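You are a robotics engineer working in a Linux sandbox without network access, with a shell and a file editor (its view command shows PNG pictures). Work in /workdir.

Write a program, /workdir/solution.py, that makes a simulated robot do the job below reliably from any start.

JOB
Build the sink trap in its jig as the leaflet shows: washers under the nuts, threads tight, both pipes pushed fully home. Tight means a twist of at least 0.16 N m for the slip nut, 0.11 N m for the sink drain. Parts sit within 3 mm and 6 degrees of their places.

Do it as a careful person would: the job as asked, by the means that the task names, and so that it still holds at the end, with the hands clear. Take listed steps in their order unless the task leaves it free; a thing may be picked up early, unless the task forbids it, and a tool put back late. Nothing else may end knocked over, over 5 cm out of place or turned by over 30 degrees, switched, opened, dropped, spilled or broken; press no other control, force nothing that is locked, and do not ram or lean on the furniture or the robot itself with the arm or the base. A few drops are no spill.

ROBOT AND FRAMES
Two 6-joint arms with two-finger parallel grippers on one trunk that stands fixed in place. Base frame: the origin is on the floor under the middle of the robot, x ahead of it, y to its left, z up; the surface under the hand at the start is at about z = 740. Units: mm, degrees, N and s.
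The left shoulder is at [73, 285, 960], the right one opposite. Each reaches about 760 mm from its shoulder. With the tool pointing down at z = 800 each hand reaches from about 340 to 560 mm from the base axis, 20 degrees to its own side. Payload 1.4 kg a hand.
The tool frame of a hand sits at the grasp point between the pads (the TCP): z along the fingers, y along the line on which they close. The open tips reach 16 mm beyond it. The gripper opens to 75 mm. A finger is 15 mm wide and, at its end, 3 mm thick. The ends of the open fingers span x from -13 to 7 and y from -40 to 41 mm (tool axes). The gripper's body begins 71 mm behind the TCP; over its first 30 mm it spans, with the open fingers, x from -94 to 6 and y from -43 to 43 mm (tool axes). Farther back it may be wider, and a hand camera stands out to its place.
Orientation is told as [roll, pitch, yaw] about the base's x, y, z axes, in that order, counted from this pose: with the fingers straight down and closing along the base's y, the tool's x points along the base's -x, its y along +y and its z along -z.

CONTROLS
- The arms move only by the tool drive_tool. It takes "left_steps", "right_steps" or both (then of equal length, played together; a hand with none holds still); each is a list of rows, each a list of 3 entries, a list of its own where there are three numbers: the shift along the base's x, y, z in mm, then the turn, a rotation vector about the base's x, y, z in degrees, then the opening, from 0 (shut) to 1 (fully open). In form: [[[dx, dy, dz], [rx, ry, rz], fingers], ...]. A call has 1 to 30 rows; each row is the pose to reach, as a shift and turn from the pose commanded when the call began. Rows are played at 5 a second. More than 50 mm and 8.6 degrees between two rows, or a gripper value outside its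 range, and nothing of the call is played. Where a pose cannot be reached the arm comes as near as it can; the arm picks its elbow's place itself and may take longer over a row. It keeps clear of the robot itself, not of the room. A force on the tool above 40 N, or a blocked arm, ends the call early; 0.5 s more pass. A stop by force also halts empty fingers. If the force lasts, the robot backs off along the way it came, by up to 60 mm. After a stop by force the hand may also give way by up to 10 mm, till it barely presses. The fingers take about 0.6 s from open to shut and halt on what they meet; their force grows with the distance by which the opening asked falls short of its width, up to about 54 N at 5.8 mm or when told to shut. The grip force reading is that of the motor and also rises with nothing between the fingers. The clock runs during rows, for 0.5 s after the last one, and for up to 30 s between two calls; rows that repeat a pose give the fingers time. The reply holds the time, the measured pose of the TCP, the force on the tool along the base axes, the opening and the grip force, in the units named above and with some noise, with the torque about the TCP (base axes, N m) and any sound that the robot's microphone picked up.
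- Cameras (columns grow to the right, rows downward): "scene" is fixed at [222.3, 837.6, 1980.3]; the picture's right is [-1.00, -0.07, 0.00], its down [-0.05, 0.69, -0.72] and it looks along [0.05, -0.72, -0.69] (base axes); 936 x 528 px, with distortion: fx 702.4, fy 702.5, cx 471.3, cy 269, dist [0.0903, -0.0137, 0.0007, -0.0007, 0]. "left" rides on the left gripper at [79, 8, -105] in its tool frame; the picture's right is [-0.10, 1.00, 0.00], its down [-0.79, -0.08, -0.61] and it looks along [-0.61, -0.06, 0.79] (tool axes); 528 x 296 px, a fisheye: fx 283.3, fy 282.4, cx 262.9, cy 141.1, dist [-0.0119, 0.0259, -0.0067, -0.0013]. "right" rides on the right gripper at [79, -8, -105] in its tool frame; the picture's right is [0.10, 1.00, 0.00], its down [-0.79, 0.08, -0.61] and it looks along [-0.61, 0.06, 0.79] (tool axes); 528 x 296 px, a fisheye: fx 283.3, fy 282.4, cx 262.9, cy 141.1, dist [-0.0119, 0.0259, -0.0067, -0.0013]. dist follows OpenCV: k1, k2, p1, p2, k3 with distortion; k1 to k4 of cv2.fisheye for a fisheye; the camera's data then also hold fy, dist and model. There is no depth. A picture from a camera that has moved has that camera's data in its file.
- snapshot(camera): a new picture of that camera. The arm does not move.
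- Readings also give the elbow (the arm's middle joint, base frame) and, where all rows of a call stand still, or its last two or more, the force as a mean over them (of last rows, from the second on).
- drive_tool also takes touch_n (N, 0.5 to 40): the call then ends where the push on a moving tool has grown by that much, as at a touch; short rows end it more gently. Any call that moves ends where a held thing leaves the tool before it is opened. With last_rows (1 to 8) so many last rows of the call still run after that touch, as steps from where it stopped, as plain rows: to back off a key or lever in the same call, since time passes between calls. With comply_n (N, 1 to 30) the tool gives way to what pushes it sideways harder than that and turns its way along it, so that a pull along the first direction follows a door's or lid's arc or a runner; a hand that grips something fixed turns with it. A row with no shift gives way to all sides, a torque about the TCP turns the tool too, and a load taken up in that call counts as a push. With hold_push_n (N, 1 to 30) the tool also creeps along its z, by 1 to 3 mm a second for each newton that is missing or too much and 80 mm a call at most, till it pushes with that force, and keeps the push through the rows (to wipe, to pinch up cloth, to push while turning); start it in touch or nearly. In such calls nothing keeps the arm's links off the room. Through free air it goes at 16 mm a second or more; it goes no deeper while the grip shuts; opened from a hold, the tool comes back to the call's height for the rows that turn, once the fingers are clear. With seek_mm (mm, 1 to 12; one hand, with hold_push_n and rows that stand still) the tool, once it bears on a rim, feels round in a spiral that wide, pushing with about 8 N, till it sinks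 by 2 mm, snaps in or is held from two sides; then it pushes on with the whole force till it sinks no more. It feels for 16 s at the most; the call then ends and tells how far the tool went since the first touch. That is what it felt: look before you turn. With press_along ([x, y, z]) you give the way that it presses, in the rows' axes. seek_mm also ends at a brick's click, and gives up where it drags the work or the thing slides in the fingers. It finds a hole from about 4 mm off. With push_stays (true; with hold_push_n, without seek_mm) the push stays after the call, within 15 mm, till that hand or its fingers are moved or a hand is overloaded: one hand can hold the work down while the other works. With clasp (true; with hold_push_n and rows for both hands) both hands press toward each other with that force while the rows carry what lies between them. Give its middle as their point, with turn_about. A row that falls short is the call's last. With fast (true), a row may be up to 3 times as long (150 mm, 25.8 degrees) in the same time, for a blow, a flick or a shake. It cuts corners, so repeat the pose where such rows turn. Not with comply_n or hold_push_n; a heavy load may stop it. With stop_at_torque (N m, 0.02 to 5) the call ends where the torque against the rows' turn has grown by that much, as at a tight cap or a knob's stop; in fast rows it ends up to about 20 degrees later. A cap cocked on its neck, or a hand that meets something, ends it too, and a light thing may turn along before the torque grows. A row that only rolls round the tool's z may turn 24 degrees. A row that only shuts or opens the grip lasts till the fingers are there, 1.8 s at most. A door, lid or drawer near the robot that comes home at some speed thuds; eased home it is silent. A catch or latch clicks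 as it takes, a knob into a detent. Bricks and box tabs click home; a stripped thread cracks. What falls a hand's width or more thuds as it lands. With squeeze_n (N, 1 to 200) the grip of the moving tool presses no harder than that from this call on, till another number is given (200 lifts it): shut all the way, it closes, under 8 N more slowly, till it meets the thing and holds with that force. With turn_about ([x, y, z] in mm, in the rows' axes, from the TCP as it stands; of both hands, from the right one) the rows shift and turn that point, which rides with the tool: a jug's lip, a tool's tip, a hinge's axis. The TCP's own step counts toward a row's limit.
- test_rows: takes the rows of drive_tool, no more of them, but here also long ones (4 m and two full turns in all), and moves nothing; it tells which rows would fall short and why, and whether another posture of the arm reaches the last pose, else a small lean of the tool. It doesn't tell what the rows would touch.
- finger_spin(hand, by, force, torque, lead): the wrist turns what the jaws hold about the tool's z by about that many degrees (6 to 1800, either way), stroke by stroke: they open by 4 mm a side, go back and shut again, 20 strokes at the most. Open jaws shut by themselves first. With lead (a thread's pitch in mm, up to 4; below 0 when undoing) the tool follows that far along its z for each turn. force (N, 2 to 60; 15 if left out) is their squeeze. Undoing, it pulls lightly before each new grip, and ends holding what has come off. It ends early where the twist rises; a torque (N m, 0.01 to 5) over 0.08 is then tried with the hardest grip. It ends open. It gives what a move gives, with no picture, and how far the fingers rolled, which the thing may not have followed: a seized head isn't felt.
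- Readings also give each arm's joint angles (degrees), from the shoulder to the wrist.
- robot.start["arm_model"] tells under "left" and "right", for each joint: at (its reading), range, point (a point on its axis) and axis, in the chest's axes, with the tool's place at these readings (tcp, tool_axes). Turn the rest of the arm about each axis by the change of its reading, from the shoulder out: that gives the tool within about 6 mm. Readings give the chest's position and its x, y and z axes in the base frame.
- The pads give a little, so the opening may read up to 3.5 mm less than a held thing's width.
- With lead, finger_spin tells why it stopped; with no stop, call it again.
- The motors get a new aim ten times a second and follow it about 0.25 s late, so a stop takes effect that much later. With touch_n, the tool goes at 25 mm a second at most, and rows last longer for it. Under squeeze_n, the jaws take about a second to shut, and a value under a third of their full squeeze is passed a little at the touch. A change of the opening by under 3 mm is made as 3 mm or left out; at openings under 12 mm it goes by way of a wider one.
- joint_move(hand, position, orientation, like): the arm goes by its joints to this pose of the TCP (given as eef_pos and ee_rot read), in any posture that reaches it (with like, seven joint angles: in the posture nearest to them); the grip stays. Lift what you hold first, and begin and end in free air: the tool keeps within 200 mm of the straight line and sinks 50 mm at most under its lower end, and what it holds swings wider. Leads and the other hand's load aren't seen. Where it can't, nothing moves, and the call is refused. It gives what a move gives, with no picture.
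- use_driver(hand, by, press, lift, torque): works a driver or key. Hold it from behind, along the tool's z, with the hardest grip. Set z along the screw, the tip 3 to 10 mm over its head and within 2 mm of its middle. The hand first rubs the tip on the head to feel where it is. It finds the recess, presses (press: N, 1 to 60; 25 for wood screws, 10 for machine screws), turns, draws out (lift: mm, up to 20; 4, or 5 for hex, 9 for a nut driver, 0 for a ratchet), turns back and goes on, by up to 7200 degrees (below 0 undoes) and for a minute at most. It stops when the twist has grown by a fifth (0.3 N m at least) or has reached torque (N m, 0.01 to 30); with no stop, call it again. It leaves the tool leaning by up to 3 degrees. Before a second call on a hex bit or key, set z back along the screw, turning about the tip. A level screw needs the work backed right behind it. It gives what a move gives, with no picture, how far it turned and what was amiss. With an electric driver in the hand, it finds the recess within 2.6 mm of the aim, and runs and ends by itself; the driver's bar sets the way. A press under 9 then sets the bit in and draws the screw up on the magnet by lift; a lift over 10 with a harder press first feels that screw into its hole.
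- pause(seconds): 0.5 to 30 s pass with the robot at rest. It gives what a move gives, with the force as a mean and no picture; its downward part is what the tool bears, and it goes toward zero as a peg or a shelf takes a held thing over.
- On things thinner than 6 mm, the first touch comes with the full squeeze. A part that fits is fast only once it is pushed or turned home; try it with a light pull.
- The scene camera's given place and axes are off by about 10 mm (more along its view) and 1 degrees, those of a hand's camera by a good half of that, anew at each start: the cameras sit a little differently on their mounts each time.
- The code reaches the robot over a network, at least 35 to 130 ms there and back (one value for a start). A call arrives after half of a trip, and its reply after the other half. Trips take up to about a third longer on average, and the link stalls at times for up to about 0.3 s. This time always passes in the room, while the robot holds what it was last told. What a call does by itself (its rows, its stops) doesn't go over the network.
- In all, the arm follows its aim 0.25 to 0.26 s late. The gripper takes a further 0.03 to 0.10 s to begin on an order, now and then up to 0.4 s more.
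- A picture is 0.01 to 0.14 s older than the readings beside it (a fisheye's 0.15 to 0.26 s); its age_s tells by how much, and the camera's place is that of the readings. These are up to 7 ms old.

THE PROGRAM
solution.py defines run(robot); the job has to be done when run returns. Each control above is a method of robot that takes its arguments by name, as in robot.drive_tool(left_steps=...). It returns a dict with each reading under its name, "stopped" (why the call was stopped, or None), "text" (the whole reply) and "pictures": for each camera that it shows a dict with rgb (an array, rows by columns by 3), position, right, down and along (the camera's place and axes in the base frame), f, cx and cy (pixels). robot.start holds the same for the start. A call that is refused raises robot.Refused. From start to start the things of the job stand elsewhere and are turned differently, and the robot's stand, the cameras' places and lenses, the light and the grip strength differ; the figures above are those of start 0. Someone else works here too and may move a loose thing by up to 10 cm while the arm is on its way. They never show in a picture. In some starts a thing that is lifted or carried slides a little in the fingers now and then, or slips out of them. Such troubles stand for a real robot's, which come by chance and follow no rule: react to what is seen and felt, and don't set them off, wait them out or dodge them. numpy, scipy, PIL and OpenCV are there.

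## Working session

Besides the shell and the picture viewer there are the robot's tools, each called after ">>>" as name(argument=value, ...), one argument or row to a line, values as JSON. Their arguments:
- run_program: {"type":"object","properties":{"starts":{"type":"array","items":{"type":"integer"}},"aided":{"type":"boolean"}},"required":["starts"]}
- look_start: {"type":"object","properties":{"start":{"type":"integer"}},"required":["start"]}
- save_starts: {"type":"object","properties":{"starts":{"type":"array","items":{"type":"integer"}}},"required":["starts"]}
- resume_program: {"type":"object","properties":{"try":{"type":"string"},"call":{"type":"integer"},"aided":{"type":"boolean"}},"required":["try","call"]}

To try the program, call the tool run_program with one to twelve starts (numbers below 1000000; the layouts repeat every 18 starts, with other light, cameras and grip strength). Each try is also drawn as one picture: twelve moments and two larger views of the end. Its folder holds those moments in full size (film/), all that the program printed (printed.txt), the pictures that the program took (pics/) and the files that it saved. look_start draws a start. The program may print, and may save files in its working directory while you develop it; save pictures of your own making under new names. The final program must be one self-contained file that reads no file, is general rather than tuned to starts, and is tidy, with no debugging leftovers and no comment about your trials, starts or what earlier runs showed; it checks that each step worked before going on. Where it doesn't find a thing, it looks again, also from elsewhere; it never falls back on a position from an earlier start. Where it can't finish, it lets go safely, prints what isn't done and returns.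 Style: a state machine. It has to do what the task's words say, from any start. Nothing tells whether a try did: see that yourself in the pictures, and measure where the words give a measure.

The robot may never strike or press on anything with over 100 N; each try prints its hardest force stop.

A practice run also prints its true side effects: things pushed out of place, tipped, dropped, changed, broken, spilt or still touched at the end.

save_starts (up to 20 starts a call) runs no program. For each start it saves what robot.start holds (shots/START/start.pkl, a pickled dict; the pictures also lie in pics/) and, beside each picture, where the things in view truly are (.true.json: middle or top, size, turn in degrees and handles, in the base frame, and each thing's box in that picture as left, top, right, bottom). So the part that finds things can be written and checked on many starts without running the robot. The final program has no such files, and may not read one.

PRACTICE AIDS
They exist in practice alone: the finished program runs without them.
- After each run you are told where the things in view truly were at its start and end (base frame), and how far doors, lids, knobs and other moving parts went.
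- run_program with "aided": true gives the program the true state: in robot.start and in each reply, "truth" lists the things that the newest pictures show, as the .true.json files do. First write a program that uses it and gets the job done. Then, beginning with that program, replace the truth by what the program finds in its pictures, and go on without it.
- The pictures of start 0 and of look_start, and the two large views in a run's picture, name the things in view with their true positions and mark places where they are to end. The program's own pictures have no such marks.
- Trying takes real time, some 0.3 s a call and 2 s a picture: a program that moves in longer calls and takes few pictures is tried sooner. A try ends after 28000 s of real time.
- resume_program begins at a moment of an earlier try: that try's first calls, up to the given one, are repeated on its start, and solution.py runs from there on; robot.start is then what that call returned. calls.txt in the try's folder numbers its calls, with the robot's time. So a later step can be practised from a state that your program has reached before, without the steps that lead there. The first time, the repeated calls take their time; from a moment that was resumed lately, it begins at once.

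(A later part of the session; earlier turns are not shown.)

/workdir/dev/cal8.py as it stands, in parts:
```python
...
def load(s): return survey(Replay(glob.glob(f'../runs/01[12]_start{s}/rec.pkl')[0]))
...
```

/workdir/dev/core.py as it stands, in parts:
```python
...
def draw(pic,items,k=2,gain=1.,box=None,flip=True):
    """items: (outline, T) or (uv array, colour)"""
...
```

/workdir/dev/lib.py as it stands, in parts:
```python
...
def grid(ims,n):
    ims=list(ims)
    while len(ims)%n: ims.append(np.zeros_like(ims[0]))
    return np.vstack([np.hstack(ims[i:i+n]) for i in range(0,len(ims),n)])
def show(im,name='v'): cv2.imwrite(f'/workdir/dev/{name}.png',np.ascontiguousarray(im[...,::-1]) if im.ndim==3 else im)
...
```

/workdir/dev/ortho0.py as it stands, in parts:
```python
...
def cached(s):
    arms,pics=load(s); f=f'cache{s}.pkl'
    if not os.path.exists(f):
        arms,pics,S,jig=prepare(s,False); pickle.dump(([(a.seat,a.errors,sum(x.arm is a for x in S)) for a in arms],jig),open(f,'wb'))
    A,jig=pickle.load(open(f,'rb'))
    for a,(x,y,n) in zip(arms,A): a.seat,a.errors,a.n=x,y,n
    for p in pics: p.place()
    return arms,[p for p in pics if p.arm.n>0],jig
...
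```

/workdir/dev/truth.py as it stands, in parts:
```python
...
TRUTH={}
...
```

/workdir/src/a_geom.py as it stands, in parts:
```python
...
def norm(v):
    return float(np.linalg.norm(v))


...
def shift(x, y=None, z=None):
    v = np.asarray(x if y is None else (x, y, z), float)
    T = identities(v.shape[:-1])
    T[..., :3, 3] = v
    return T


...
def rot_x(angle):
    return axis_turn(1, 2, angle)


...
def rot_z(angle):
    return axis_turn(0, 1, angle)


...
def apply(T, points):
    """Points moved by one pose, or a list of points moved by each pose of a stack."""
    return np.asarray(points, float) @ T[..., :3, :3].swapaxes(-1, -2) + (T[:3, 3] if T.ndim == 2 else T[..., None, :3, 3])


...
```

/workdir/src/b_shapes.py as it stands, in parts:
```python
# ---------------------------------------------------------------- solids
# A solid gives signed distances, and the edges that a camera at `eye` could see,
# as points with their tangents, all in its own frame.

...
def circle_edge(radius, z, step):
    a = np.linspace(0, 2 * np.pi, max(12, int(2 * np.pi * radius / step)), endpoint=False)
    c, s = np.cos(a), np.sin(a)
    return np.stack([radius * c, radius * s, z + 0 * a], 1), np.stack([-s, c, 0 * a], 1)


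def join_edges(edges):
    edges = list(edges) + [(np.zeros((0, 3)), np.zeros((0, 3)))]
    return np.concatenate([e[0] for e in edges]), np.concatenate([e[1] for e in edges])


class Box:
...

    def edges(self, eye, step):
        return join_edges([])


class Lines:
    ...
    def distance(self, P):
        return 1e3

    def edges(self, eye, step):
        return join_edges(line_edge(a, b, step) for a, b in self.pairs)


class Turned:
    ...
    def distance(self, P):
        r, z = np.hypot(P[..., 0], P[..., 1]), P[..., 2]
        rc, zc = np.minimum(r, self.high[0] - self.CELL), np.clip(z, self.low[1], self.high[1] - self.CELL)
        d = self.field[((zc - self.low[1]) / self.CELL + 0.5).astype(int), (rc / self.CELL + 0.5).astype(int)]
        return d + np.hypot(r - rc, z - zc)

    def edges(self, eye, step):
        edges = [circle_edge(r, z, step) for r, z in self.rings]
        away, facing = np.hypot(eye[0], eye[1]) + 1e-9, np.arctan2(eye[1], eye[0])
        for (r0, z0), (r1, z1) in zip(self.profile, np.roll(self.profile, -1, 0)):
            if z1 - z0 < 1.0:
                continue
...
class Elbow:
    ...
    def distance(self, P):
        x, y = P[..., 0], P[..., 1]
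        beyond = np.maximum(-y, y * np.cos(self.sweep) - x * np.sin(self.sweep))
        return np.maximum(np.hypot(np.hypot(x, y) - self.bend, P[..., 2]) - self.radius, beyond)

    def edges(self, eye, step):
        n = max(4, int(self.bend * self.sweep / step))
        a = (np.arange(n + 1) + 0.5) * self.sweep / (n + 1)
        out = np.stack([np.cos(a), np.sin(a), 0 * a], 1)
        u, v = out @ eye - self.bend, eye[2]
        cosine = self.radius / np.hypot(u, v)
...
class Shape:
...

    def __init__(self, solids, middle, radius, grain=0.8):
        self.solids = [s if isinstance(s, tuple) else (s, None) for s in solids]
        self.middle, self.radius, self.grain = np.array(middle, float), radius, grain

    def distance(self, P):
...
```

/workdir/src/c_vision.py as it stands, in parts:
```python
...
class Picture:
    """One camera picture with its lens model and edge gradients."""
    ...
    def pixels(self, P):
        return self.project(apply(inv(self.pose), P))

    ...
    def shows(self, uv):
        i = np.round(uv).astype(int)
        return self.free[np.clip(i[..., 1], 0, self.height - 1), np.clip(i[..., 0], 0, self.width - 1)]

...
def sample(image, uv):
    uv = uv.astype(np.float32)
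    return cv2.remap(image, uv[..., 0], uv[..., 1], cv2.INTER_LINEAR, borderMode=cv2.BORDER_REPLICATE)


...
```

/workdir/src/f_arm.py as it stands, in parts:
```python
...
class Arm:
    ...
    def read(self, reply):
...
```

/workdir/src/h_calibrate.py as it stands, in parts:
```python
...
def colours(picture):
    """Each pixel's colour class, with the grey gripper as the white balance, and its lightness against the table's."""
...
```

```bash
cd /workdir; cat src/h_calibrate.py dev/core.py dev/rec.py dev/survey0.py dev/cal8.py dev/ortho0.py; head -c 1500 dev/truth.py
```

```text
# ---------------------------------------------------------------- colours and calibration

TABLE, NEUTRAL, WOOD, BROWN, BLUE, RED = range(6)
HUES = np.array([(-0.24, -0.13), (0.0, 0.0), (0.24, -0.42), (0.33, -0.24), (-0.3, 0.28), (0.7, -0.1)], np.float32)


def colours(picture):
    """Each pixel's colour class, with the grey gripper as the white balance, and its lightness against the table's."""
    light = np.log(cv2.GaussianBlur(picture.rgb.astype(np.float32), (0, 0), 0.8) + 4)
    hue = np.dstack([light[..., 0] - light[..., 1], light[..., 2] - light[..., 1]])
    hue -= np.median(hue[picture.whole & ~picture.free], 0)
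    kind = np.argmin(np.sum((hue[:, :, None] - HUES) ** 2, -1), -1).astype(np.uint8)
    table = light[..., 1][(kind == TABLE) & picture.free]
    light = light[..., 1] - np.median(table if len(table) > 500 else light[..., 1])
    timber = (kind == WOOD) | (kind == BROWN)
    kind[timber] = np.where(light[timber] - 0.8 * (hue[..., 1][timber] + 0.33) > -0.15, WOOD, BROWN)
    return kind, light


def seat_camera(arm, pictures):
    """Find how the camera sits on the hand from the edges of the open fingers, in the mean of several pictures."""
    mean = copy.copy(pictures[0])
    mean.rgb, mean.free, mean.slopes = np.mean([p.rgb for p in pictures], 0), mean.whole, None
    nominal, fingers, found = nominal_seat(arm.side), finger_shape(arm.side, mean.opening), []
    spread = np.array([4, 4, 7, 0.35, 0.35, 0.35])
    for depth in (-14, -7, 0, 7, 14):
        start = inv(nominal @ shift(0, 0, depth))
        outline = Outline(mean, fingers, start)
        x = np.append(apply(inv(nominal), (0, 0, -10)) - apply(slid(outline, start, 32)[0], (0, 0, -10)), np.zeros(3))
        for stages in ((8, 5, 3), (2, 2)):
            outline = Outline(mean, fingers, inv(nominal @ nudge(x)))
            x, _ = fit(lambda x: [inv(nominal @ nudge(x))], [outline], spread, stages, x)
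        found.append((outline.support(inv(nominal @ nudge(x))), nominal @ nudge(x)))
    support, arm.seat = max(found, key=lambda pair: pair[0])
    return support


class Sighting:
    """The jig's pose in one picture, with the weight that each direction of it deserves."""
    ARM_NOISE = np.array([0.5, 0.5, 0.5, 0.12, 0.12, 0.12])

    def __init__(self, picture, T, information):
        self.arm, self.q, self.lean, self.T = picture.arm, picture.q, picture.lean, T
        self.gravity = self.arm.links.gravity(self.q)
        chain = np.stack([1e3 * as_nudge(inv(T) @ nudge(1e-3 * e) @ T) for e in np.eye(6)], 1)
        covariance = 2 * np.linalg.inv(information) + chain @ np.diag(self.ARM_NOISE ** 2) @ chain.T
        self.weights = np.linalg.cholesky(np.linalg.inv(covariance)).T


def sight_jig(picture, guesses, others=()):
    """Fit the jig from each guess of its pose in the camera's frame. Returns the best support and its sighting."""
    best = 0.0, None
    for T, stages in guesses:
        for reaches in stages:
            outline = Outline(picture, JIG, T, others)
            x, information = fit(lambda x: [T @ nudge(x)], [outline], [20, 20, 20, 5, 5, 5], reaches)
            T = T @ nudge(x)
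        support = outline.support(T) * min(1.0, outline.count / 120)
        if support > best[0]:
            best = support, Sighting(picture, T, information)
    return best


def search_jig(picture):
    """Look for the jig round the largest brown patch that lies on the table."""
    kind, _ = colours(picture)
    count, labels, stats, _ = cv2.connectedComponentsWithStats(((kind == BROWN) & picture.free).astype(np.uint8))
    for label in 1 + np.argsort(-stats[1:, cv2.CC_STAT_AREA])[:2]:
        patch = labels == label
        border = (cv2.dilate(patch.astype(np.uint8), np.ones((15, 15), np.uint8)) > 0) & ~patch
        if patch.sum() < 700 or np.mean(kind[border] == TABLE) < 0.25 or np.mean(picture.free[border]) < 0.75:
            continue
        middle = np.median(picture.on_level(np.argwhere(patch)[:, ::-1], TABLE_Z + 25), 0) - 25 * UP
        trials = []
        for yaw in heading(middle) - 90 + np.arange(-72, 73, 9):
            T = inv(picture.pose) @ shift(middle) @ rot_z(yaw)
            outline = Outline(picture, JIG, T, spacing=5)
            if outline.count > 30:
                T = slid(outline, T, 24)[0]
                trials.append((outline.match_at(T, np.zeros((1, 2)))[0], T))
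        trials.sort(key=lambda pair: -pair[0])
        return sight_jig(picture, [(T, ((10, 8, 6), (5, 3, 2))) for _, T in trials[:3]])
    return 0.0, None


def calibrate(arms, sightings, jig):
    """Fit both arms' errors and the jig's pose to all sightings of the jig. Returns the jig's pose."""
    groups = [[s for s in sightings if s.arm is arm] for arm in arms]
    stacks = [[np.array([getattr(s, key) for s in group]) for key in ('q', 'gravity', 'lean', 'T', 'weights')] for group in groups]
    level = shift(jig[0, 3], jig[1, 3], TABLE_Z) @ rot_z(heading(jig[:3, 0]))

    def misses(x):
        pose, rows = level @ shift(x[:3]) @ rot_z(x[3]), [x[:4] / [200, 200, 0.4, 30]]
        for arm, errors, (q, gravity, lean, T, weights) in zip(arms, x[4:].reshape(2, -1), stacks):
            rows.append(errors / ARM_ERROR_SPREAD)
            if len(q):
                camera = arm.links.tool(q + arm_bends(errors, gravity, lean)) @ arm.seat
                miss = (weights @ as_nudge(inv(camera @ T) @ pose)[..., None])[..., 0]
                rows.append((miss / (1 + np.sum(miss ** 2, 1, keepdims=True) / 40) ** 0.25).ravel())
        return np.concatenate(rows)

    x = least_squares(misses, np.concatenate([np.zeros(4)] + [arm.errors for arm in arms]), method='lm',
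                      x_scale=np.concatenate([[5, 5, 0.4, 1], ARM_ERROR_SPREAD, ARM_ERROR_SPREAD]), ftol=1e-4).x
    for arm, errors in zip(arms, x[4:].reshape(2, -1)):
        arm.errors = errors
    return level @ shift(x[:3]) @ rot_z(x[3])
import glob,os,pickle,json,time
for _f in sorted(glob.glob('/workdir/src/*.py')): exec(compile(open(_f).read(),_f,'exec'))
from lib import grid,show,zoom
np.set_printoptions(precision=2,suppress=True,linewidth=200)
def draw(pic,items,k=2,gain=1.,box=None,flip=True):
    """items: (outline, T) or (uv array, colour)"""
    im=cv2.resize(pic.rgb,None,fx=k,fy=k,interpolation=cv2.INTER_CUBIC)
    im=(255*np.clip(im/255.*gain,0,1)**.75).astype(np.uint8)
    for it in items:
        if isinstance(it[0],Outline):
            o,T=it
            if o.count<8: continue
            o.seek(T,2); e,w=o.errors(T,1.5); pts=zip(o.uv,[(0,255,0) if g else (255,0,0) for g in (abs(e)<1.2)&(w>.1)])
        else: pts=[(u,it[1]) for u in it[0]]
        for u,c in pts: cv2.circle(im,tuple(int(round(((a+.5)*k-.5)*16)) for a in u),14 if k>2 else 10,c,-1,cv2.LINE_AA,4)
    if box is not None:
        (cx,cy),w,h=box; x0=int(np.clip(cx-w/2,0,pic.width-w)); y0=int(np.clip(cy-h/2,0,pic.height-h)); im=im[y0*k:(y0+h)*k,x0*k:(x0+w)*k]
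    return np.ascontiguousarray(im[::-1,::-1]) if flip and pic.fisheye else im
from scipy.spatial import cKDTree
def refine_dims(make,D,views,free,its=4,prior=(20,20,20,5,5,5),reach=2.5,sd=2.,others=None,spacing=2.):
    """views: list of [pic,T]; T updated in place"""
    for it in range(its):
        sh=make(**D); sh2=[make(**{**D,k:D[k]+.1}) for k in free]
        H=np.eye(len(free))/sd**2; g=np.zeros(len(free)); sup=[]; es=[]
        for v in views:
            p,U=v[:2]; ot=v[2] if len(v)>2 else ()
            o=Outline(p,sh,U,ot,spacing=spacing)
            if o.count<10: continue
            x,_=fit(lambda x:[U@nudge(x)],[o],prior,(reach,2)); U=v[1]=U@nudge(x)
            o=Outline(p,sh,U,ot,spacing=spacing); sup.append(o.support(U)); o.seek(U,reach); e,w=o.errors(U,reach*.4); es.append(e[w>.3])
            eye=inv(U)[:3,3]; uv=p.project(apply(U,o.points))
            dn=lambda Q:np.sum((p.project(apply(U,Q))-uv)*o.normal,1)
            Jp=np.stack([dn(apply(nudge(1e-3*a),o.points))*1e3 for a in np.eye(6)],1); Jd=[]
            for s2 in sh2:
                Q,A=s2.edges(eye,.25); d,i=cKDTree(np.hstack([Q,A*3])).query(np.hstack([o.points,o.along*3]))
                dd=Q[i]-o.points; dd-=o.along*np.sum(dd*o.along,1)[:,None]
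                Jd.append(np.where(d<.6,dn(o.points+dd),0)/.1)
            Jd=np.stack(Jd,1); A=Jp.T@(Jp*w[:,None])+np.diag(1/np.square(prior)); B=Jp.T@(Jd*w[:,None]); K=np.linalg.solve(A,B)
            H+=Jd.T@(Jd*w[:,None])-B.T@K; g+=Jd.T@(e*w)-K.T@(Jp.T@(e*w))
        dx=-np.linalg.solve(H,g)
        for k,d in zip(free,dx): D[k]=round(float(D[k]+np.clip(d*1.3,-1,1)),2)
        print('support %.3f rms %.3f'%(np.mean(sup),np.concatenate(es).std()),{k:D[k] for k in free})
    print('sd',dict(zip(free,np.sqrt(np.diag(np.linalg.inv(H))).round(2).tolist())))
    return D
import pickle,time
class Recorder:
    def __init__(s,robot): s.robot=robot; s.start=robot.start; s.Refused=robot.Refused; s.log=[('start',{},robot.start)]
    def __getattr__(s,name):
        def f(**kw):
            r=getattr(s.robot,name)(**kw); s.log.append((name,kw,r)); return r
        return f
    def save(s,name='rec.pkl'): pickle.dump(s.log,open(name,'wb'))
class Replay:
    class Refused(Exception): pass
    def __init__(s,path): s.log=pickle.load(open(path,'rb')); s.start=s.log[0][2]; s.i=0
    def __getattr__(s,name):
        def f(**kw):
            s.i+=1
            if s.i>=len(s.log): raise EOFError
            assert s.log[s.i][0]==name,(s.i,name,s.log[s.i][0]); return s.log[s.i][2]
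        return f
from core import *
def survey(robot):
    arms=[]; arms+=[Arm(robot,'left',arms),Arm(robot,'right',arms)]; pics=[]
    for a in sorted(arms,key=lambda a:abs(a.tool()[1,3])): a.jump(HOME+[-25,0,0,0,0,0])
    for a in arms:
        az=np.arange(-40,61,20) if a.side<0 else np.arange(-100,61,20)
        for k,z in enumerate(az):
            q=np.array([z,-16,112,62,90,0.] if k%2 else [z,0,103,84,90,0.])
            s=a.follow([q],rest=2)
            if s: print(s)
            pics.append(a.look())
        a.follow([HOME+[-25,0,0,0,0,0]])
    return arms,pics
from survey0 import *
from rec import *
from truth import *
import sys
def load(s): return survey(Replay(glob.glob(f'../runs/01[12]_start{s}/rec.pkl')[0]))
def prepare(s,pr=True):
    arms,pics=load(s); t=time.time(); sup=[seat_camera(a,[p for p in pics if p.arm is a]) for a in arms]
    for p in pics: p.place()
    t1=time.time(); R=[search_jig(p) for p in pics]; t2=time.time()
    S=[r[1] for r in R if r[0]>.7]; i=np.argmax([r[0] for r in R]); jig=calibrate(arms,S,pics[i].pose@R[i][1].T)
    for p in pics: p.place()
    if pr: print(s,np.round(sup,2),'jig',np.array([r[0] for r in R if r[0]>0]),[sum(x.arm is a for x in S) for a in arms],jig[:2,3].round(),round(heading(jig[:3,0])),np.round([t1-t,t2-t1,time.time()-t2],1))
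    return arms,pics,S,jig
if __name__=='__main__':
    for s in range(18): prepare(s)
from cal8 import *
def cached(s):
    arms,pics=load(s); f=f'cache{s}.pkl'
    if not os.path.exists(f):
        arms,pics,S,jig=prepare(s,False); pickle.dump(([(a.seat,a.errors,sum(x.arm is a for x in S)) for a in arms],jig),open(f,'wb'))
    A,jig=pickle.load(open(f,'rb'))
    for a,(x,y,n) in zip(arms,A): a.seat,a.errors,a.n=x,y,n
    for p in pics: p.place()
    return arms,[p for p in pics if p.arm.n>0],jig
if __name__=='__main__':
  ims=[]
  for s in range(18): cached(s)
  for s in (7,8,11,15):
    arms,pics,jig=cached(s)
    xs,ys=np.meshgrid(np.arange(350,-450,-2.),np.arange(-600,600,2.),indexing='ij'); P=apply(jig,np.stack([ys,xs,0*xs+18],-1))[:350]
    acc=np.zeros(P.shape[:2]+(6,)); w0=np.zeros(P.shape[:2])+1e-9
    for p in pics:
        kind,light=colours(p); uv=p.pixels(P); d=P-p.pose[:3,3]; r=np.linalg.norm(d,axis=-1); w=p.shows(uv)*(-d[...,2]/r**3*1e5)**2
        i=np.clip(np.round(uv).astype(int),0,[527,295]); acc+=np.eye(6)[kind[i[...,1],i[...,0]]]*w[...,None]; w0+=w
    ims.append((acc/w0[...,None]@np.array([(0,90,0),(255,255,255),(230,170,40),(110,50,20),(0,60,255),(255,0,0)])).astype(np.uint8))
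  show(grid(ims,2))
import json,os,glob
TRUTH={}
for s in os.listdir('/workdir/shots'):
    for f in glob.glob(f'/workdir/shots/{s}/pics/*.true.json'):
        for t in json.load(open(f))['things']:
            L=TRUTH.setdefault(int(s)%18,[])
            if not any(u['name']==t['name'] and sum(abs(a-b) for a,b in zip(u['centre'],t['centre']))<8 for u in L): L.append(t)
```

```bash
cd /workdir/dev; time python ortho0.py; python -c "
from truth import *
for t in TRUTH[7]: print(t)
"; cat lib.py | head -70
```

```text
{'name': 'trap bend', 'centre': [442.0, 244.0, 760.0], 'size': [123.0, 43.0, 130.0], 'yaw': -107.0, 'tilt': 87, 'foot_top_z': [734.0, 786.0], 'box': [406, 296, 441, 331]}
{'name': 'slip washer', 'centre': [464.0, -101.0, 767.0], 'size': [38.0, 38.0, 10.0], 'yaw': -91.0, 'tilt': 0, 'foot_top_z': [762.0, 772.0], 'box': [505, 267, 517, 275]}
{'name': 'slip washer', 'centre': [463.0, -171.0, 767.0], 'size': [38.0, 38.0, 10.0], 'yaw': -91.0, 'tilt': 0, 'foot_top_z': [762.0, 772.0], 'box': [523, 260, 534, 269]}
{'name': 'wall flange', 'centre': [434.0, 539.0, 748.0], 'size': [58.0, 58.0, 16.0], 'yaw': 73.0, 'tilt': 0, 'foot_top_z': [740.0, 756.0], 'box': [329, 340, 348, 356]}
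{'name': 'tailpiece gasket', 'centre': [462.0, -241.0, 767.0], 'size': [32.0, 32.0, 10.0], 'yaw': -91.0, 'tilt': 0, 'foot_top_z': [762.0, 772.0], 'box': [541, 254, 550, 262]}
{'name': 'drain strainer', 'centre': [585.0, -36.0, 762.0], 'size': [42.0, 42.0, 34.0], 'yaw': 41.0, 'tilt': 38, 'foot_top_z': [731.0, 793.0]}
{'name': 'slip nut', 'centre': [418.0, 102.0, 750.0], 'size': [52.0, 52.0, 20.0], 'yaw': 33.0, 'tilt': 0, 'foot_top_z': [740.0, 760.0], 'box': [462, 295, 474, 310]}
{'name': 'slip nut', 'centre': [612.0, 270.0, 750.0], 'size': [52.0, 52.0, 20.0], 'yaw': 45.0, 'tilt': 0, 'foot_top_z': [740.0, 760.0], 'box': [387, 278, 402, 293]}
{'name': 'chrome tailpiece', 'centre': [658.0, -102.0, 756.0], 'size': [32.0, 32.0, 85.0], 'yaw': 16.0, 'tilt': 90, 'foot_top_z': [740.0, 772.0], 'box': [471, 234, 495, 252]}
{'name': 'wall arm', 'centre': [552.0, -378.0, 756.0], 'size': [171.0, 32.0, 91.0], 'yaw': -7.0, 'tilt': 90, 'foot_top_z': [740.0, 772.0], 'box': [555, 218, 580, 254]}
{'name': 'sink drain', 'centre': [703.0, 486.0, 759.0], 'size': [58.0, 58.0, 39.0], 'yaw': 118.0, 'tilt': 0, 'foot_top_z': [740.0, 779.0], 'box': [314, 278, 332, 297]}
{'name': 'peg board', 'centre': [498.0, -177.0, 757.0], 'size': [220.0, 135.0, 34.0], 'yaw': -91.0, 'tilt': 0, 'foot_top_z': [740.0, 774.0], 'box': [488, 242, 561, 284]}
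import numpy as np, cv2, json, pickle
from scipy.spatial.transform import Rotation as Rot
R0=np.diag([-1.,1,-1])
def rpy(a): return Rot.from_euler('xyz',a,degrees=True).as_matrix()@R0
def rv(v): return Rot.from_rotvec(np.array(v,float),degrees=True).as_matrix()
class Cam:
    def __init__(s,d):
        s.p=np.array(d['position'],float); R=np.array([d['right'],d['down'],d['along']],float).T
        u,_,vt=np.linalg.svd(R); s.R=u@vt
        s.f=np.array([d['f'],d.get('fy',d['f'])]); s.c=np.array([d['cx'],d['cy']]); s.k=np.array(d.get('dist',[0]*5),float); s.fish=d.get('model')=='fisheye'
        s.rgb=d.get('rgb')
    def pix(s,X):
        X=np.asarray(X,float); k=s.k
        if s.fish:
            r=np.hypot(X[...,0],X[...,1])+1e-9; t=np.arctan2(r,X[...,2]); t2=t*t
            d=t*(1+t2*(k[0]+t2*(k[1]+t2*(k[2]+t2*k[3]))))
            return X[...,:2]*(d/r)[...,None]*s.f+s.c
        x=X[...,0]/X[...,2];y=X[...,1]/X[...,2];r2=x*x+y*y;g=1+r2*(k[0]+r2*(k[1]+r2*k[4]))
        return np.stack([x*g+2*k[2]*x*y+k[3]*(r2+2*x*x),y*g+k[2]*(r2+2*y*y)+2*k[3]*x*y],-1)*s.f+s.c
    def proj(s,P): return s.pix((np.asarray(P,float)-s.p)@s.R)
    def ray(s,uv):
        uv=np.asarray(uv,float); K=np.array([[s.f[0],0,s.c[0]],[0,s.f[1],s.c[1]],[0,0,1]])
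        n=(cv2.fisheye.undistortPoints if s.fish else cv2.undistortPoints)(uv.reshape(-1,1,2),K,s.k).reshape(uv.shape)
        d=np.concatenate([n,np.ones(n.shape[:-1]+(1,))],-1)@s.R.T
        return d/np.linalg.norm(d,axis=-1,keepdims=True)
    def hit(s,uv,z):
        d=s.ray(uv); return s.p+d*((z-s.p[2])/d[...,2])[...,None]
def load(path):
    d=json.load(open(path.replace('.png','.json'))); d['rgb']=cv2.imread(path)[...,::-1].copy(); return Cam(d)
def grid(ims,n):
    ims=list(ims)
    while len(ims)%n: ims.append(np.zeros_like(ims[0]))
    return np.vstack([np.hstack(ims[i:i+n]) for i in range(0,len(ims),n)])
def show(im,name='v'): cv2.imwrite(f'/workdir/dev/{name}.png',np.ascontiguousarray(im[...,::-1]) if im.ndim==3 else im)
def Rx(a): c,s=np.cos(np.radians(a)),np.sin(np.radians(a)); return np.array([[1,0,0],[0,c,-s],[0,s,c]])
def Ry(a): c,s=np.cos(np.radians(a)),np.sin(np.radians(a)); return np.array([[c,0,s],[0,1,0],[-s,0,c]])
def Rz(a): c,s=np.cos(np.radians(a)),np.sin(np.radians(a)); return np.array([[c,-s,0],[s,c,0],[0,0,1]])
PAR=np.array([20,264,60,245,74,44.0,166.3,0,0])
def fk(h,j,P=PAR):
    s=1 if h=='right' else -1
    A=Rz(s*j[0]); t=j[1]+j[3]+j[4]
    R=A@Ry(t)@Rx(s*(j[5]-90))@Rz(s*j[6])
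    p=np.array([60,-300*s,960])+A@(np.array([P[0],0,0])+Ry(j[1])@[0,0,P[1]]+Ry(j[1]+j[3])@[-P[2],0,P[3]]+Ry(t)@[P[7],0,P[4]])+R@[P[5],P[8],P[6]]
    return p,R
LO=np.array([-148,-88,2,-88,2,-118.]);HI=np.array([173,118,175,88,178,118.])
def ik(h,p,R):
    """-> (6 joints, margin deg) or None"""
    s=1 if h=='right' else -1
    W=np.asarray(p,float)-R@[44,0,166.3]-[60,-300*s,960]
    psi=np.degrees(np.arctan2(W[1],W[0])); M=Rz(-psi)@R
    b=np.degrees(np.arcsin(np.clip(-M[1,2],-1,1))); t=np.degrees(np.arctan2(M[0,2],M[2,2]))%360; c=np.degrees(np.arctan2(M[1,0],M[1,1]))
    if t>300: t-=360
    r=np.hypot(W[0],W[1])-20-74*np.sin(np.radians(t)); z=W[2]-74*np.cos(np.radians(t))
    L=np.hypot(60,245); cs=(r*r+z*z-264**2-L*L)/(2*264*L)
    if abs(cs)>1: return None,-99
    e=np.arccos(cs); j2=np.degrees(np.arctan2(r,z)-np.arctan2(L*np.sin(e),264+L*np.cos(e))); j3=np.degrees(e)+13.76
    j=np.array([s*psi,j2,j3,t-j2-j3,90+s*b,s*c])
    return j,min((j-LO).min(),(HI-j).min(),j3-13.76)
def zoom(im,x0,y0,x1,y1,k=4,gain=1.,ticks=True,flip=True):
    """crop in upright (rotated 180) coordinates"""
    if flip: im=im[::-1,::-1]
    o=cv2.resize(np.ascontiguousarray(im[y0:y1,x0:x1]),None,fx=k,fy=k,interpolation=cv2.INTER_CUBIC)
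    o=(255*np.clip(o/255.*gain,0,1)**.75).astype(np.uint8)
    if ticks:
        for x in range(-(-x0//20)*20,x1,20): cv2.putText(o,str(x),(int((x-x0+.5)*k)-10,18),0,.4,(255,255,0),1); cv2.line(o,(int((x-x0+.5)*k),0),(int((x-x0+.5)*k),6),(255,255,0))
        for y in range(-(-y0//20)*20,y1,20): cv2.putText(o,str(y),(8,int((y-y0+.5)*k)+4),0,.4,(255,255,0),1); cv2.line(o,(0,int((y-y0+.5)*k)),(6,int((y-y0+.5)*k)),(255,255,0))
    return o
real	0m6.383s
user	0m6.258s
sys	0m0.296s
```

View /workdir/start0/pics/000_scene.png

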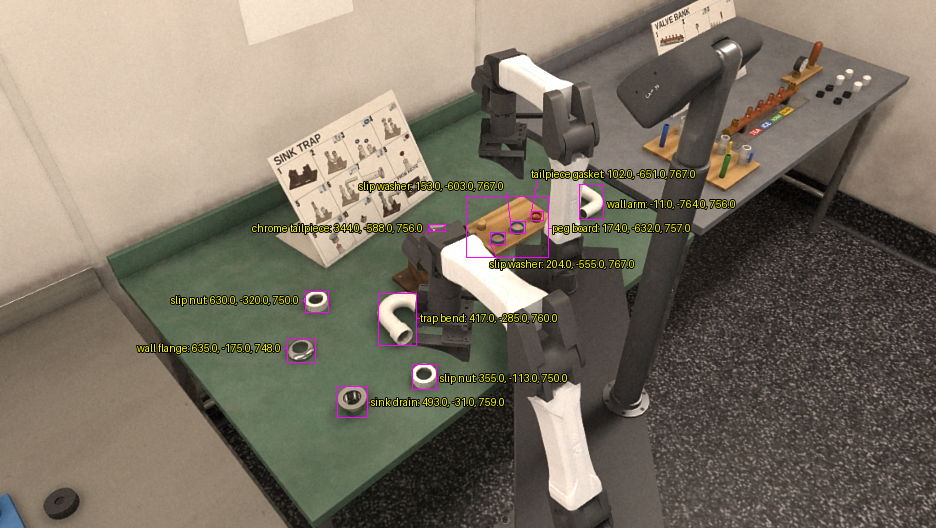

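View /workdir/dev/v.png

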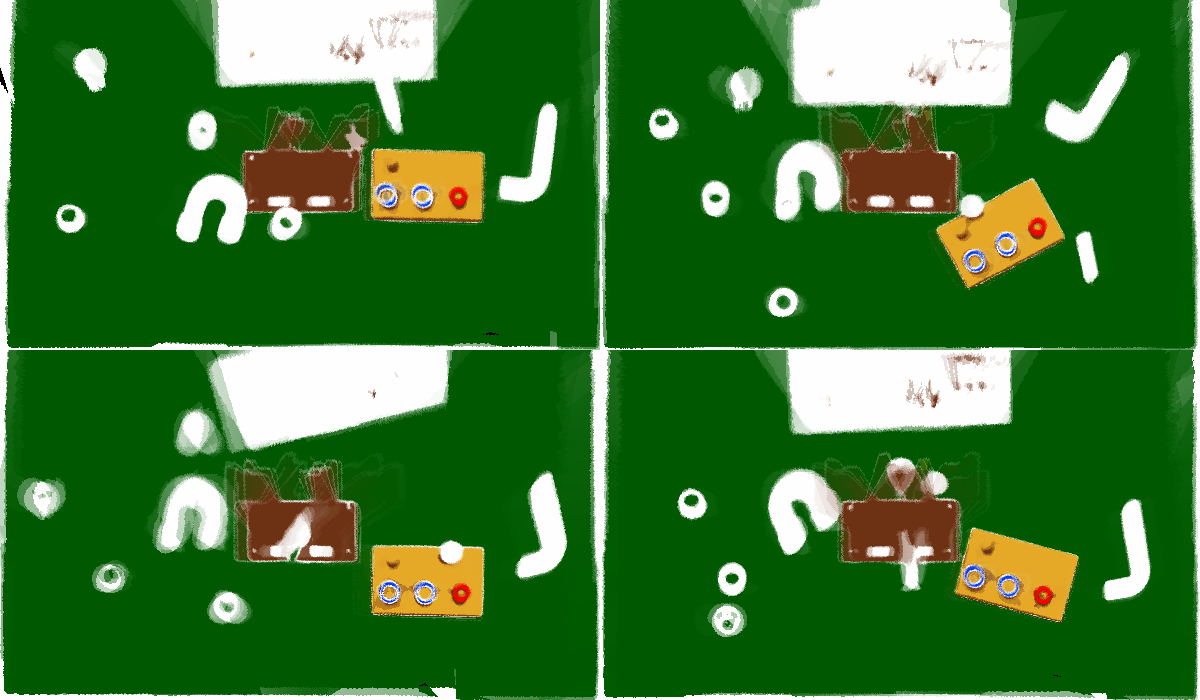

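```bash
cd /workdir/dev; ls ../runs/007_start4 ../runs/007_start4/pics | head -80; python -c "
from truth import *
import numpy as np
for s in range(18):
  print(s,' '.join('%s(%d,%d,%d|%d,%d)'%(t['name'].split()[-1][:3],*t['centre'],t['yaw'],t['tilt']) for t in TRUTH[s] if t['name'].split()[-1] not in('washer','gasket')))
"
```

```text
../runs/007_start4:
calls.txt
film
film.png
log.pkl
pics
printed.txt
solution.py

../runs/007_start4/pics:
000_left.json
000_left.png
000_right.json
000_right.png
000_scene.json
000_scene.png
005_left.json
005_left.png
008_left.json
008_left.png
012_left.json
012_left.png
016_left.json
016_left.png
019_left.json
019_left.png
023_left.json
023_left.png
029_left.json
029_left.png
032_left.json
032_left.png
036_left.json
036_left.png
039_left.json
039_left.png
045_left.json
045_left.png
049_left.json
049_left.png
053_left.json
053_left.png
056_left.json
056_left.png
062_left.json
062_left.png
066_left.json
066_left.png
069_left.json
069_left.png
073_left.json
073_left.png
079_left.json
079_left.png
083_left.json
083_left.png
086_left.json
086_left.png
090_left.json
090_left.png
096_left.json
096_left.png
099_left.json
099_left.png
103_left.json
103_left.png
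106_left.json
106_left.png
110_left.json
110_left.png
182_right.json
182_right.png
186_right.json
186_right.png
189_right.json
189_right.png
192_right.json
192_right.png
195_right.json
195_right.png
0 ben(417,-285,760|-140,87) fla(635,-175,748|-111,0) str(144,-486,757|79,0) nut(355,-113,750|49,0) nut(630,-320,750|127,0) tai(344,-588,756|3,90) arm(-11,-764,756|-47,90) dra(493,-31,759|52,0) boa(174,-632,757|-137,0)
1 ben(517,174,760|-90,87) fla(489,330,748|-113,0) str(394,-252,757|10,0) nut(295,123,750|-59,0) nut(644,113,750|88,0) tai(661,-154,756|-165,90) arm(592,-501,756|-23,90) dra(331,347,759|-101,0) boa(512,-265,757|-85,0)
2 ben(585,273,760|-93,87) fla(596,476,748|-172,0) str(622,54,757|138,0) nut(485,388,750|-85,0) nut(417,575,750|-92,0) tai(421,-256,770|168,90) arm(493,-395,756|-5,90) dra(724,393,759|127,0) boa(400,-167,757|-103,0)
3 ben(462,214,760|-86,87) fla(515,473,748|51,0) str(650,-163,757|-48,0) nut(326,272,750|149,0) nut(370,443,750|153,0) tai(613,-283,756|68,90) arm(467,-449,756|-23,90) dra(591,356,759|-114,0) boa(407,-192,757|-110,0)
4 ben(439,243,760|-82,87) fla(410,603,748|153,0) str(606,-209,757|178,0) nut(515,454,750|-87,0) nut(533,554,750|168,0) tai(640,131,756|165,90) arm(462,-400,756|20,90) dra(606,433,759|-42,0) boa(472,-177,757|-98,0)
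5 ben(640,215,760|-91,87) fla(714,398,748|102,0) str(512,24,769|-24,0) nut(503,489,750|-14,0) nut(513,372,750|176,0) tai(539,-493,756|175,90) arm(584,-411,756|0,90) dra(391,289,759|141,0) boa(471,-232,757|-93,0)
6 ben(535,215,760|-101,87) fla(687,375,748|91,0) str(428,-112,757|-35,0) nut(403,147,750|138,0) nut(692,245,750|-176,0) tai(647,-283,756|30,90) arm(608,-491,756|-21,90) dra(536,346,759|-26,0) boa(498,-275,757|-84,0)
7 ben(442,244,760|-107,87) fla(434,539,748|73,0) str(585,-36,762|41,38) nut(418,102,750|33,0) nut(612,270,750|45,0) tai(658,-102,756|16,90) arm(552,-378,756|-7,90) dra(703,486,759|118,0) boa(498,-177,757|-91,0)
8 ben(551,113,760|-89,87) fla(676,403,748|130,0) str(490,-220,771|7,0) nut(307,158,750|122,0) nut(519,295,750|-47,0) tai(394,-447,756|101,90) arm(724,-448,756|-30,90) dra(706,239,759|-55,0) boa(449,-275,757|-62,0)
9 ben(459,-20,760|-92,87) fla(482,249,748|103,0) str(427,-301,757|78,0) nut(663,40,750|142,0) nut(582,127,750|66,0) tai(452,-199,768|-3,90) arm(477,-684,756|-15,90) dra(750,72,759|-91,0) boa(491,-470,757|-99,0)
10 ben(386,-90,760|-87,87) fla(413,211,748|-86,0) str(396,-471,757|127,0) nut(513,128,750|-29,0) nut(588,303,750|65,0) tai(656,-520,756|147,90) arm(465,-682,756|-17,90) dra(673,-34,759|-33,0) boa(521,-485,757|-88,0)
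11 ben(531,85,760|-101,87) fla(409,251,748|-153,0) str(448,-424,771|-55,0) nut(347,16,750|-165,0) nut(710,82,750|173,0) tai(482,-127,768|-39,90) arm(504,-594,756|13,90) dra(541,382,759|150,0) boa(404,-379,757|-91,0)
12 ben(533,163,760|-89,87) fla(265,220,748|40,0) str(630,-85,757|71,0) nut(326,-27,750|-128,0) nut(654,60,750|-70,0) tai(395,-293,756|111,90) arm(460,-487,756|-32,90) dra(507,378,759|-81,0)
13 ben(512,82,760|-93,87) fla(512,356,748|155,0) str(482,-647,757|-77,0) nut(268,-72,750|115,0) nut(430,219,750|165,0) tai(397,-526,756|-65,90) arm(536,-561,756|0,90) dra(640,29,759|-119,0) boa(489,-379,757|-90,0)
14 ben(524,191,760|-77,87) fla(277,61,748|-48,0) str(636,-65,757|166,0) nut(636,324,750|-164,0) nut(626,36,750|-67,0) tai(377,-181,756|47,90) arm(477,-491,756|2,90) dra(518,468,759|119,0) boa(473,-275,757|-98,0)
15 ben(545,175,760|-67,87) fla(564,393,748|-105,0) str(600,-94,757|84,0) nut(407,310,750|63,0) nut(615,-26,750|13,0) tai(431,-49,764|177,102) arm(457,-468,756|9,90) dra(312,318,759|-100,0) boa(416,-256,757|-105,0)
16 ben(445,215,760|-73,87) fla(651,384,748|-117,0) str(604,95,757|-142,0) nut(367,539,750|-91,0) nut(559,357,750|-14,0) tai(558,-118,770|-95,90) arm(435,-440,756|13,90) dra(468,384,759|-52,0) boa(545,-227,757|-81,0)
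17 ben(573,-357,760|-98,87) fla(677,-135,748|-152,0) str(98,-529,757|170,0) nut(711,-230,750|153,0) nut(669,9,750|152,0) tai(394,-599,756|-37,90) arm(165,-841,756|-61,90) dra(474,-12,759|-29,0) boa(234,-624,757|-138,0)
```

```bash
cd /workdir/dev; ls ../runs/007_start4/pics/*.png | wc -l; python -c "
from lib import *
import glob
fs=sorted(glob.glob('../runs/007_start4/pics/*_left.png'))[1:]+sorted(glob.glob('../runs/007_start4/pics/*_right.png'))[1:]
print([f[-13:-4] for f in fs])
ims=[]
for f in fs[1::3]:
    im=cv2.imread(f)[::-1,::-1,::-1]; im=np.ascontiguousarray(im[20:280,110:420]); im=(255*(im/255.)**.75).astype(np.uint8); cv2.putText(im,f.split('/')[-1][:3],(2,12),0,.4,(255,255,0)); ims.append(im)
show(grid(ims,5))
"
```

```text
62
['/005_left', '/008_left', '/012_left', '/016_left', '/019_left', '/023_left', '/029_left', '/032_left', '/036_left', '/039_left', '/045_left', '/049_left', '/053_left', '/056_left', '/062_left', '/066_left', '/069_left', '/073_left', '/079_left', '/083_left', '/086_left', '/090_left', '/096_left', '/099_left', '/103_left', '/106_left', '/110_left', '182_right', '186_right', '189_right', '192_right', '195_right', '199_right', '204_right', '208_right', '211_right', '214_right', '220_right', '223_right', '226_right', '230_right', '235_right', '238_right', '242_right', '245_right', '250_right', '254_right', '257_right', '260_right', '266_right', '269_right', '272_right', '275_right', '278_right', '344_right', '349_right', '353_right', '357_right', '362_right']
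```

View /workdir/dev/v.png

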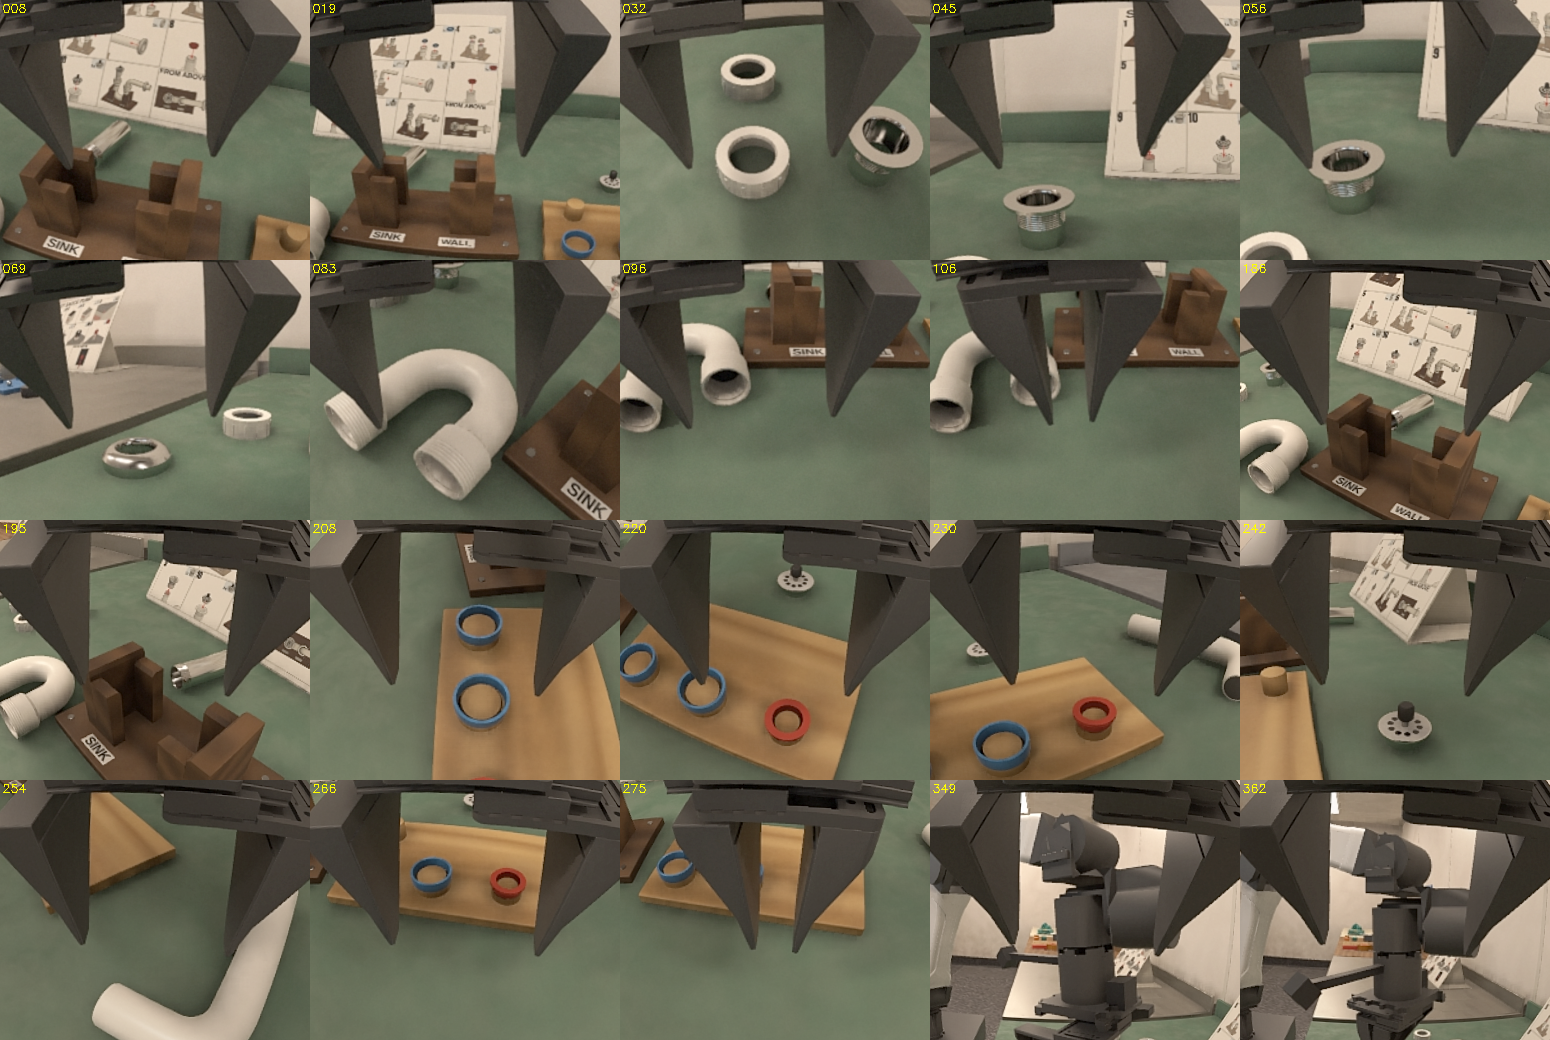

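```bash
cd /workdir; python - <<'E'
import re
s=open('src/b_shapes.py').read()
s=s.replace('''# A solid gives signed distances, and the edges that a camera at `eye` could see,
# as points with their tangents, all in its own frame.''','''# A solid gives signed distances, points spread over its surface, and the edges that a camera
# at `eye` could see, as points with their tangents, all in its own frame.''')
s=s.replace('''    def edges(self, eye, step):
        return join_edges([])
''','''    def surface(self, step):
        sides = [np.linspace(-h, h, int(2 * h / step) + 2) for h in self.half]
        P = np.stack(np.meshgrid(*sides), -1).reshape(-1, 3)
        return self.middle + P[(np.abs(P) == self.half).any(1)]

    def edges(self, eye, step):
        return join_edges([])
''')
s=s.replace('''        return 1e3

''','''        return 1e3

    def surface(self, step):
        return np.zeros((0, 3))

''')
s=s.replace('''        return d + np.hypot(r - rc, z - zc)
''','''        return d + np.hypot(r - rc, z - zc)

    def surface(self, step):
        rings = [np.linspace(a, b, int(norm(b - a) / step) + 1, endpoint=False)
                 for a, b in zip(self.profile, np.roll(self.profile, -1, 0))]
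        return np.vstack([circle_edge(r, z, step)[0] for r, z in np.vstack(rings)])
''')
s=s.replace('''- self.radius, beyond)
''','''- self.radius, beyond)

    def surface(self, step):
        section = apply(shift(self.bend, 0, 0) @ rot_x(90), circle_edge(self.radius, 0, step)[0])
        angles = np.linspace(0, np.degrees(self.sweep), int((self.bend + self.radius) * self.sweep / step) + 2)
        return apply(rot_z(angles), section).reshape(-1, 3)
''')
s=s.replace('''radius, grain

''','''radius, grain
        self.surfaces = {}

''')
s=s.replace('''        return d

    def edges(self, eye, step):
        edges = []''','''        return d

    def surface(self, step):
        if step not in self.surfaces:
            P = np.vstack([solid.surface(step) if T is None else apply(T, solid.surface(step)) for solid, T in self.solids])
            outermost = np.argsort(-np.linalg.norm(P - self.middle, axis=1))
            self.surfaces[step] = P[outermost[np.unique(np.round(P[outermost] / step), axis=0, return_index=True)[1]]]
        return self.surfaces[step]

    def edges(self, eye, step):
        edges = []''')
open('src/b_shapes.py','w').write(s)
E
cd dev; cat > leaf0.py <<'E'
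from ortho0 import *
for s in (7,8,3,11):
    arms,pics,jig=cached(s)
    xs,ys=np.meshgrid(np.arange(-600,600,3.),np.arange(0,420,3.)); P=apply(jig,np.stack([xs,ys,0*xs],-1))
    acc=0;w0=1e-9
    for p in pics:
        kind,light=colours(p); uv=p.pixels(P); d=P-p.pose[:3,3]; r=np.linalg.norm(d,axis=-1); w=p.shows(uv)*(-d[...,2]/r**3*1e5)**2
        acc=acc+sample(np.where(kind==NEUTRAL,1,-1).astype(np.float32),uv)*w; w0=w0+w
    M=(acc/w0).astype(np.float32); best=(-9,)
    u,v=np.meshgrid(np.arange(-90,91)*3.,np.arange(-45,46)*3.)
    for yaw in range(-24,25,2):
        Q=apply(rot_z(-yaw),np.stack([u,v,0*u],-1)); ins=(abs(Q[...,0])<215)&(Q[...,1]>0)&(Q[...,1]<40); out=(abs(Q[...,0])<235)&(Q[...,1]>-30)&(Q[...,1]<30)&~ins
        R=cv2.filter2D(M,-1,(ins/ins.sum()-out/out.sum()).astype(np.float32),borderType=cv2.BORDER_CONSTANT); i=np.unravel_index(R.argmax(),R.shape)
        if R[i]>best[0]: best=(R[i],xs[i],ys[i],yaw)
    print(best); L=jig@shift(best[1],best[2],0)@rot_z(best[3]); ims=[]
    p=max(pics,key=lambda p:p.shows(p.pixels(apply(L@rot_x(-30),[(x,0,z) for x in(-215,-100,0,100,215) for z in (0,50,100,150,200)]))).sum())
    sc=Picture(pickle.load(open(glob.glob(f'../runs/01[12]_start{s}/rec.pkl')[0],'rb'))[0][2]['pictures']['scene'])
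    for q in (p,sc):
      it=[(q.pixels(apply(L@rot_x(-a),[(x,0,z) for x in(-215,215) for z in range(0,340,20)])),c) for a,c in((20,(255,0,0)),(30,(255,255,0)),(40,(0,0,255)))]
      ims.append(draw(q,it,1) if q is p else draw(q,it,1,box=(sc.pixels(apply(L,(0,0,120))),400,296)))
    globals().setdefault('A',[]).append(np.hstack(ims))
show(grid(A[:3],1))
E
python leaf0.py
```

```text
(np.float32(1.7081101), np.float64(51.0), np.float64(213.0), 2)
(np.float32(1.756213), np.float64(3.0), np.float64(168.0), 0)
(np.float32(1.6332839), np.float64(-123.0), np.float64(156.0), 0)
(np.float32(1.8222648), np.float64(93.0), np.float64(225.0), 14)
```

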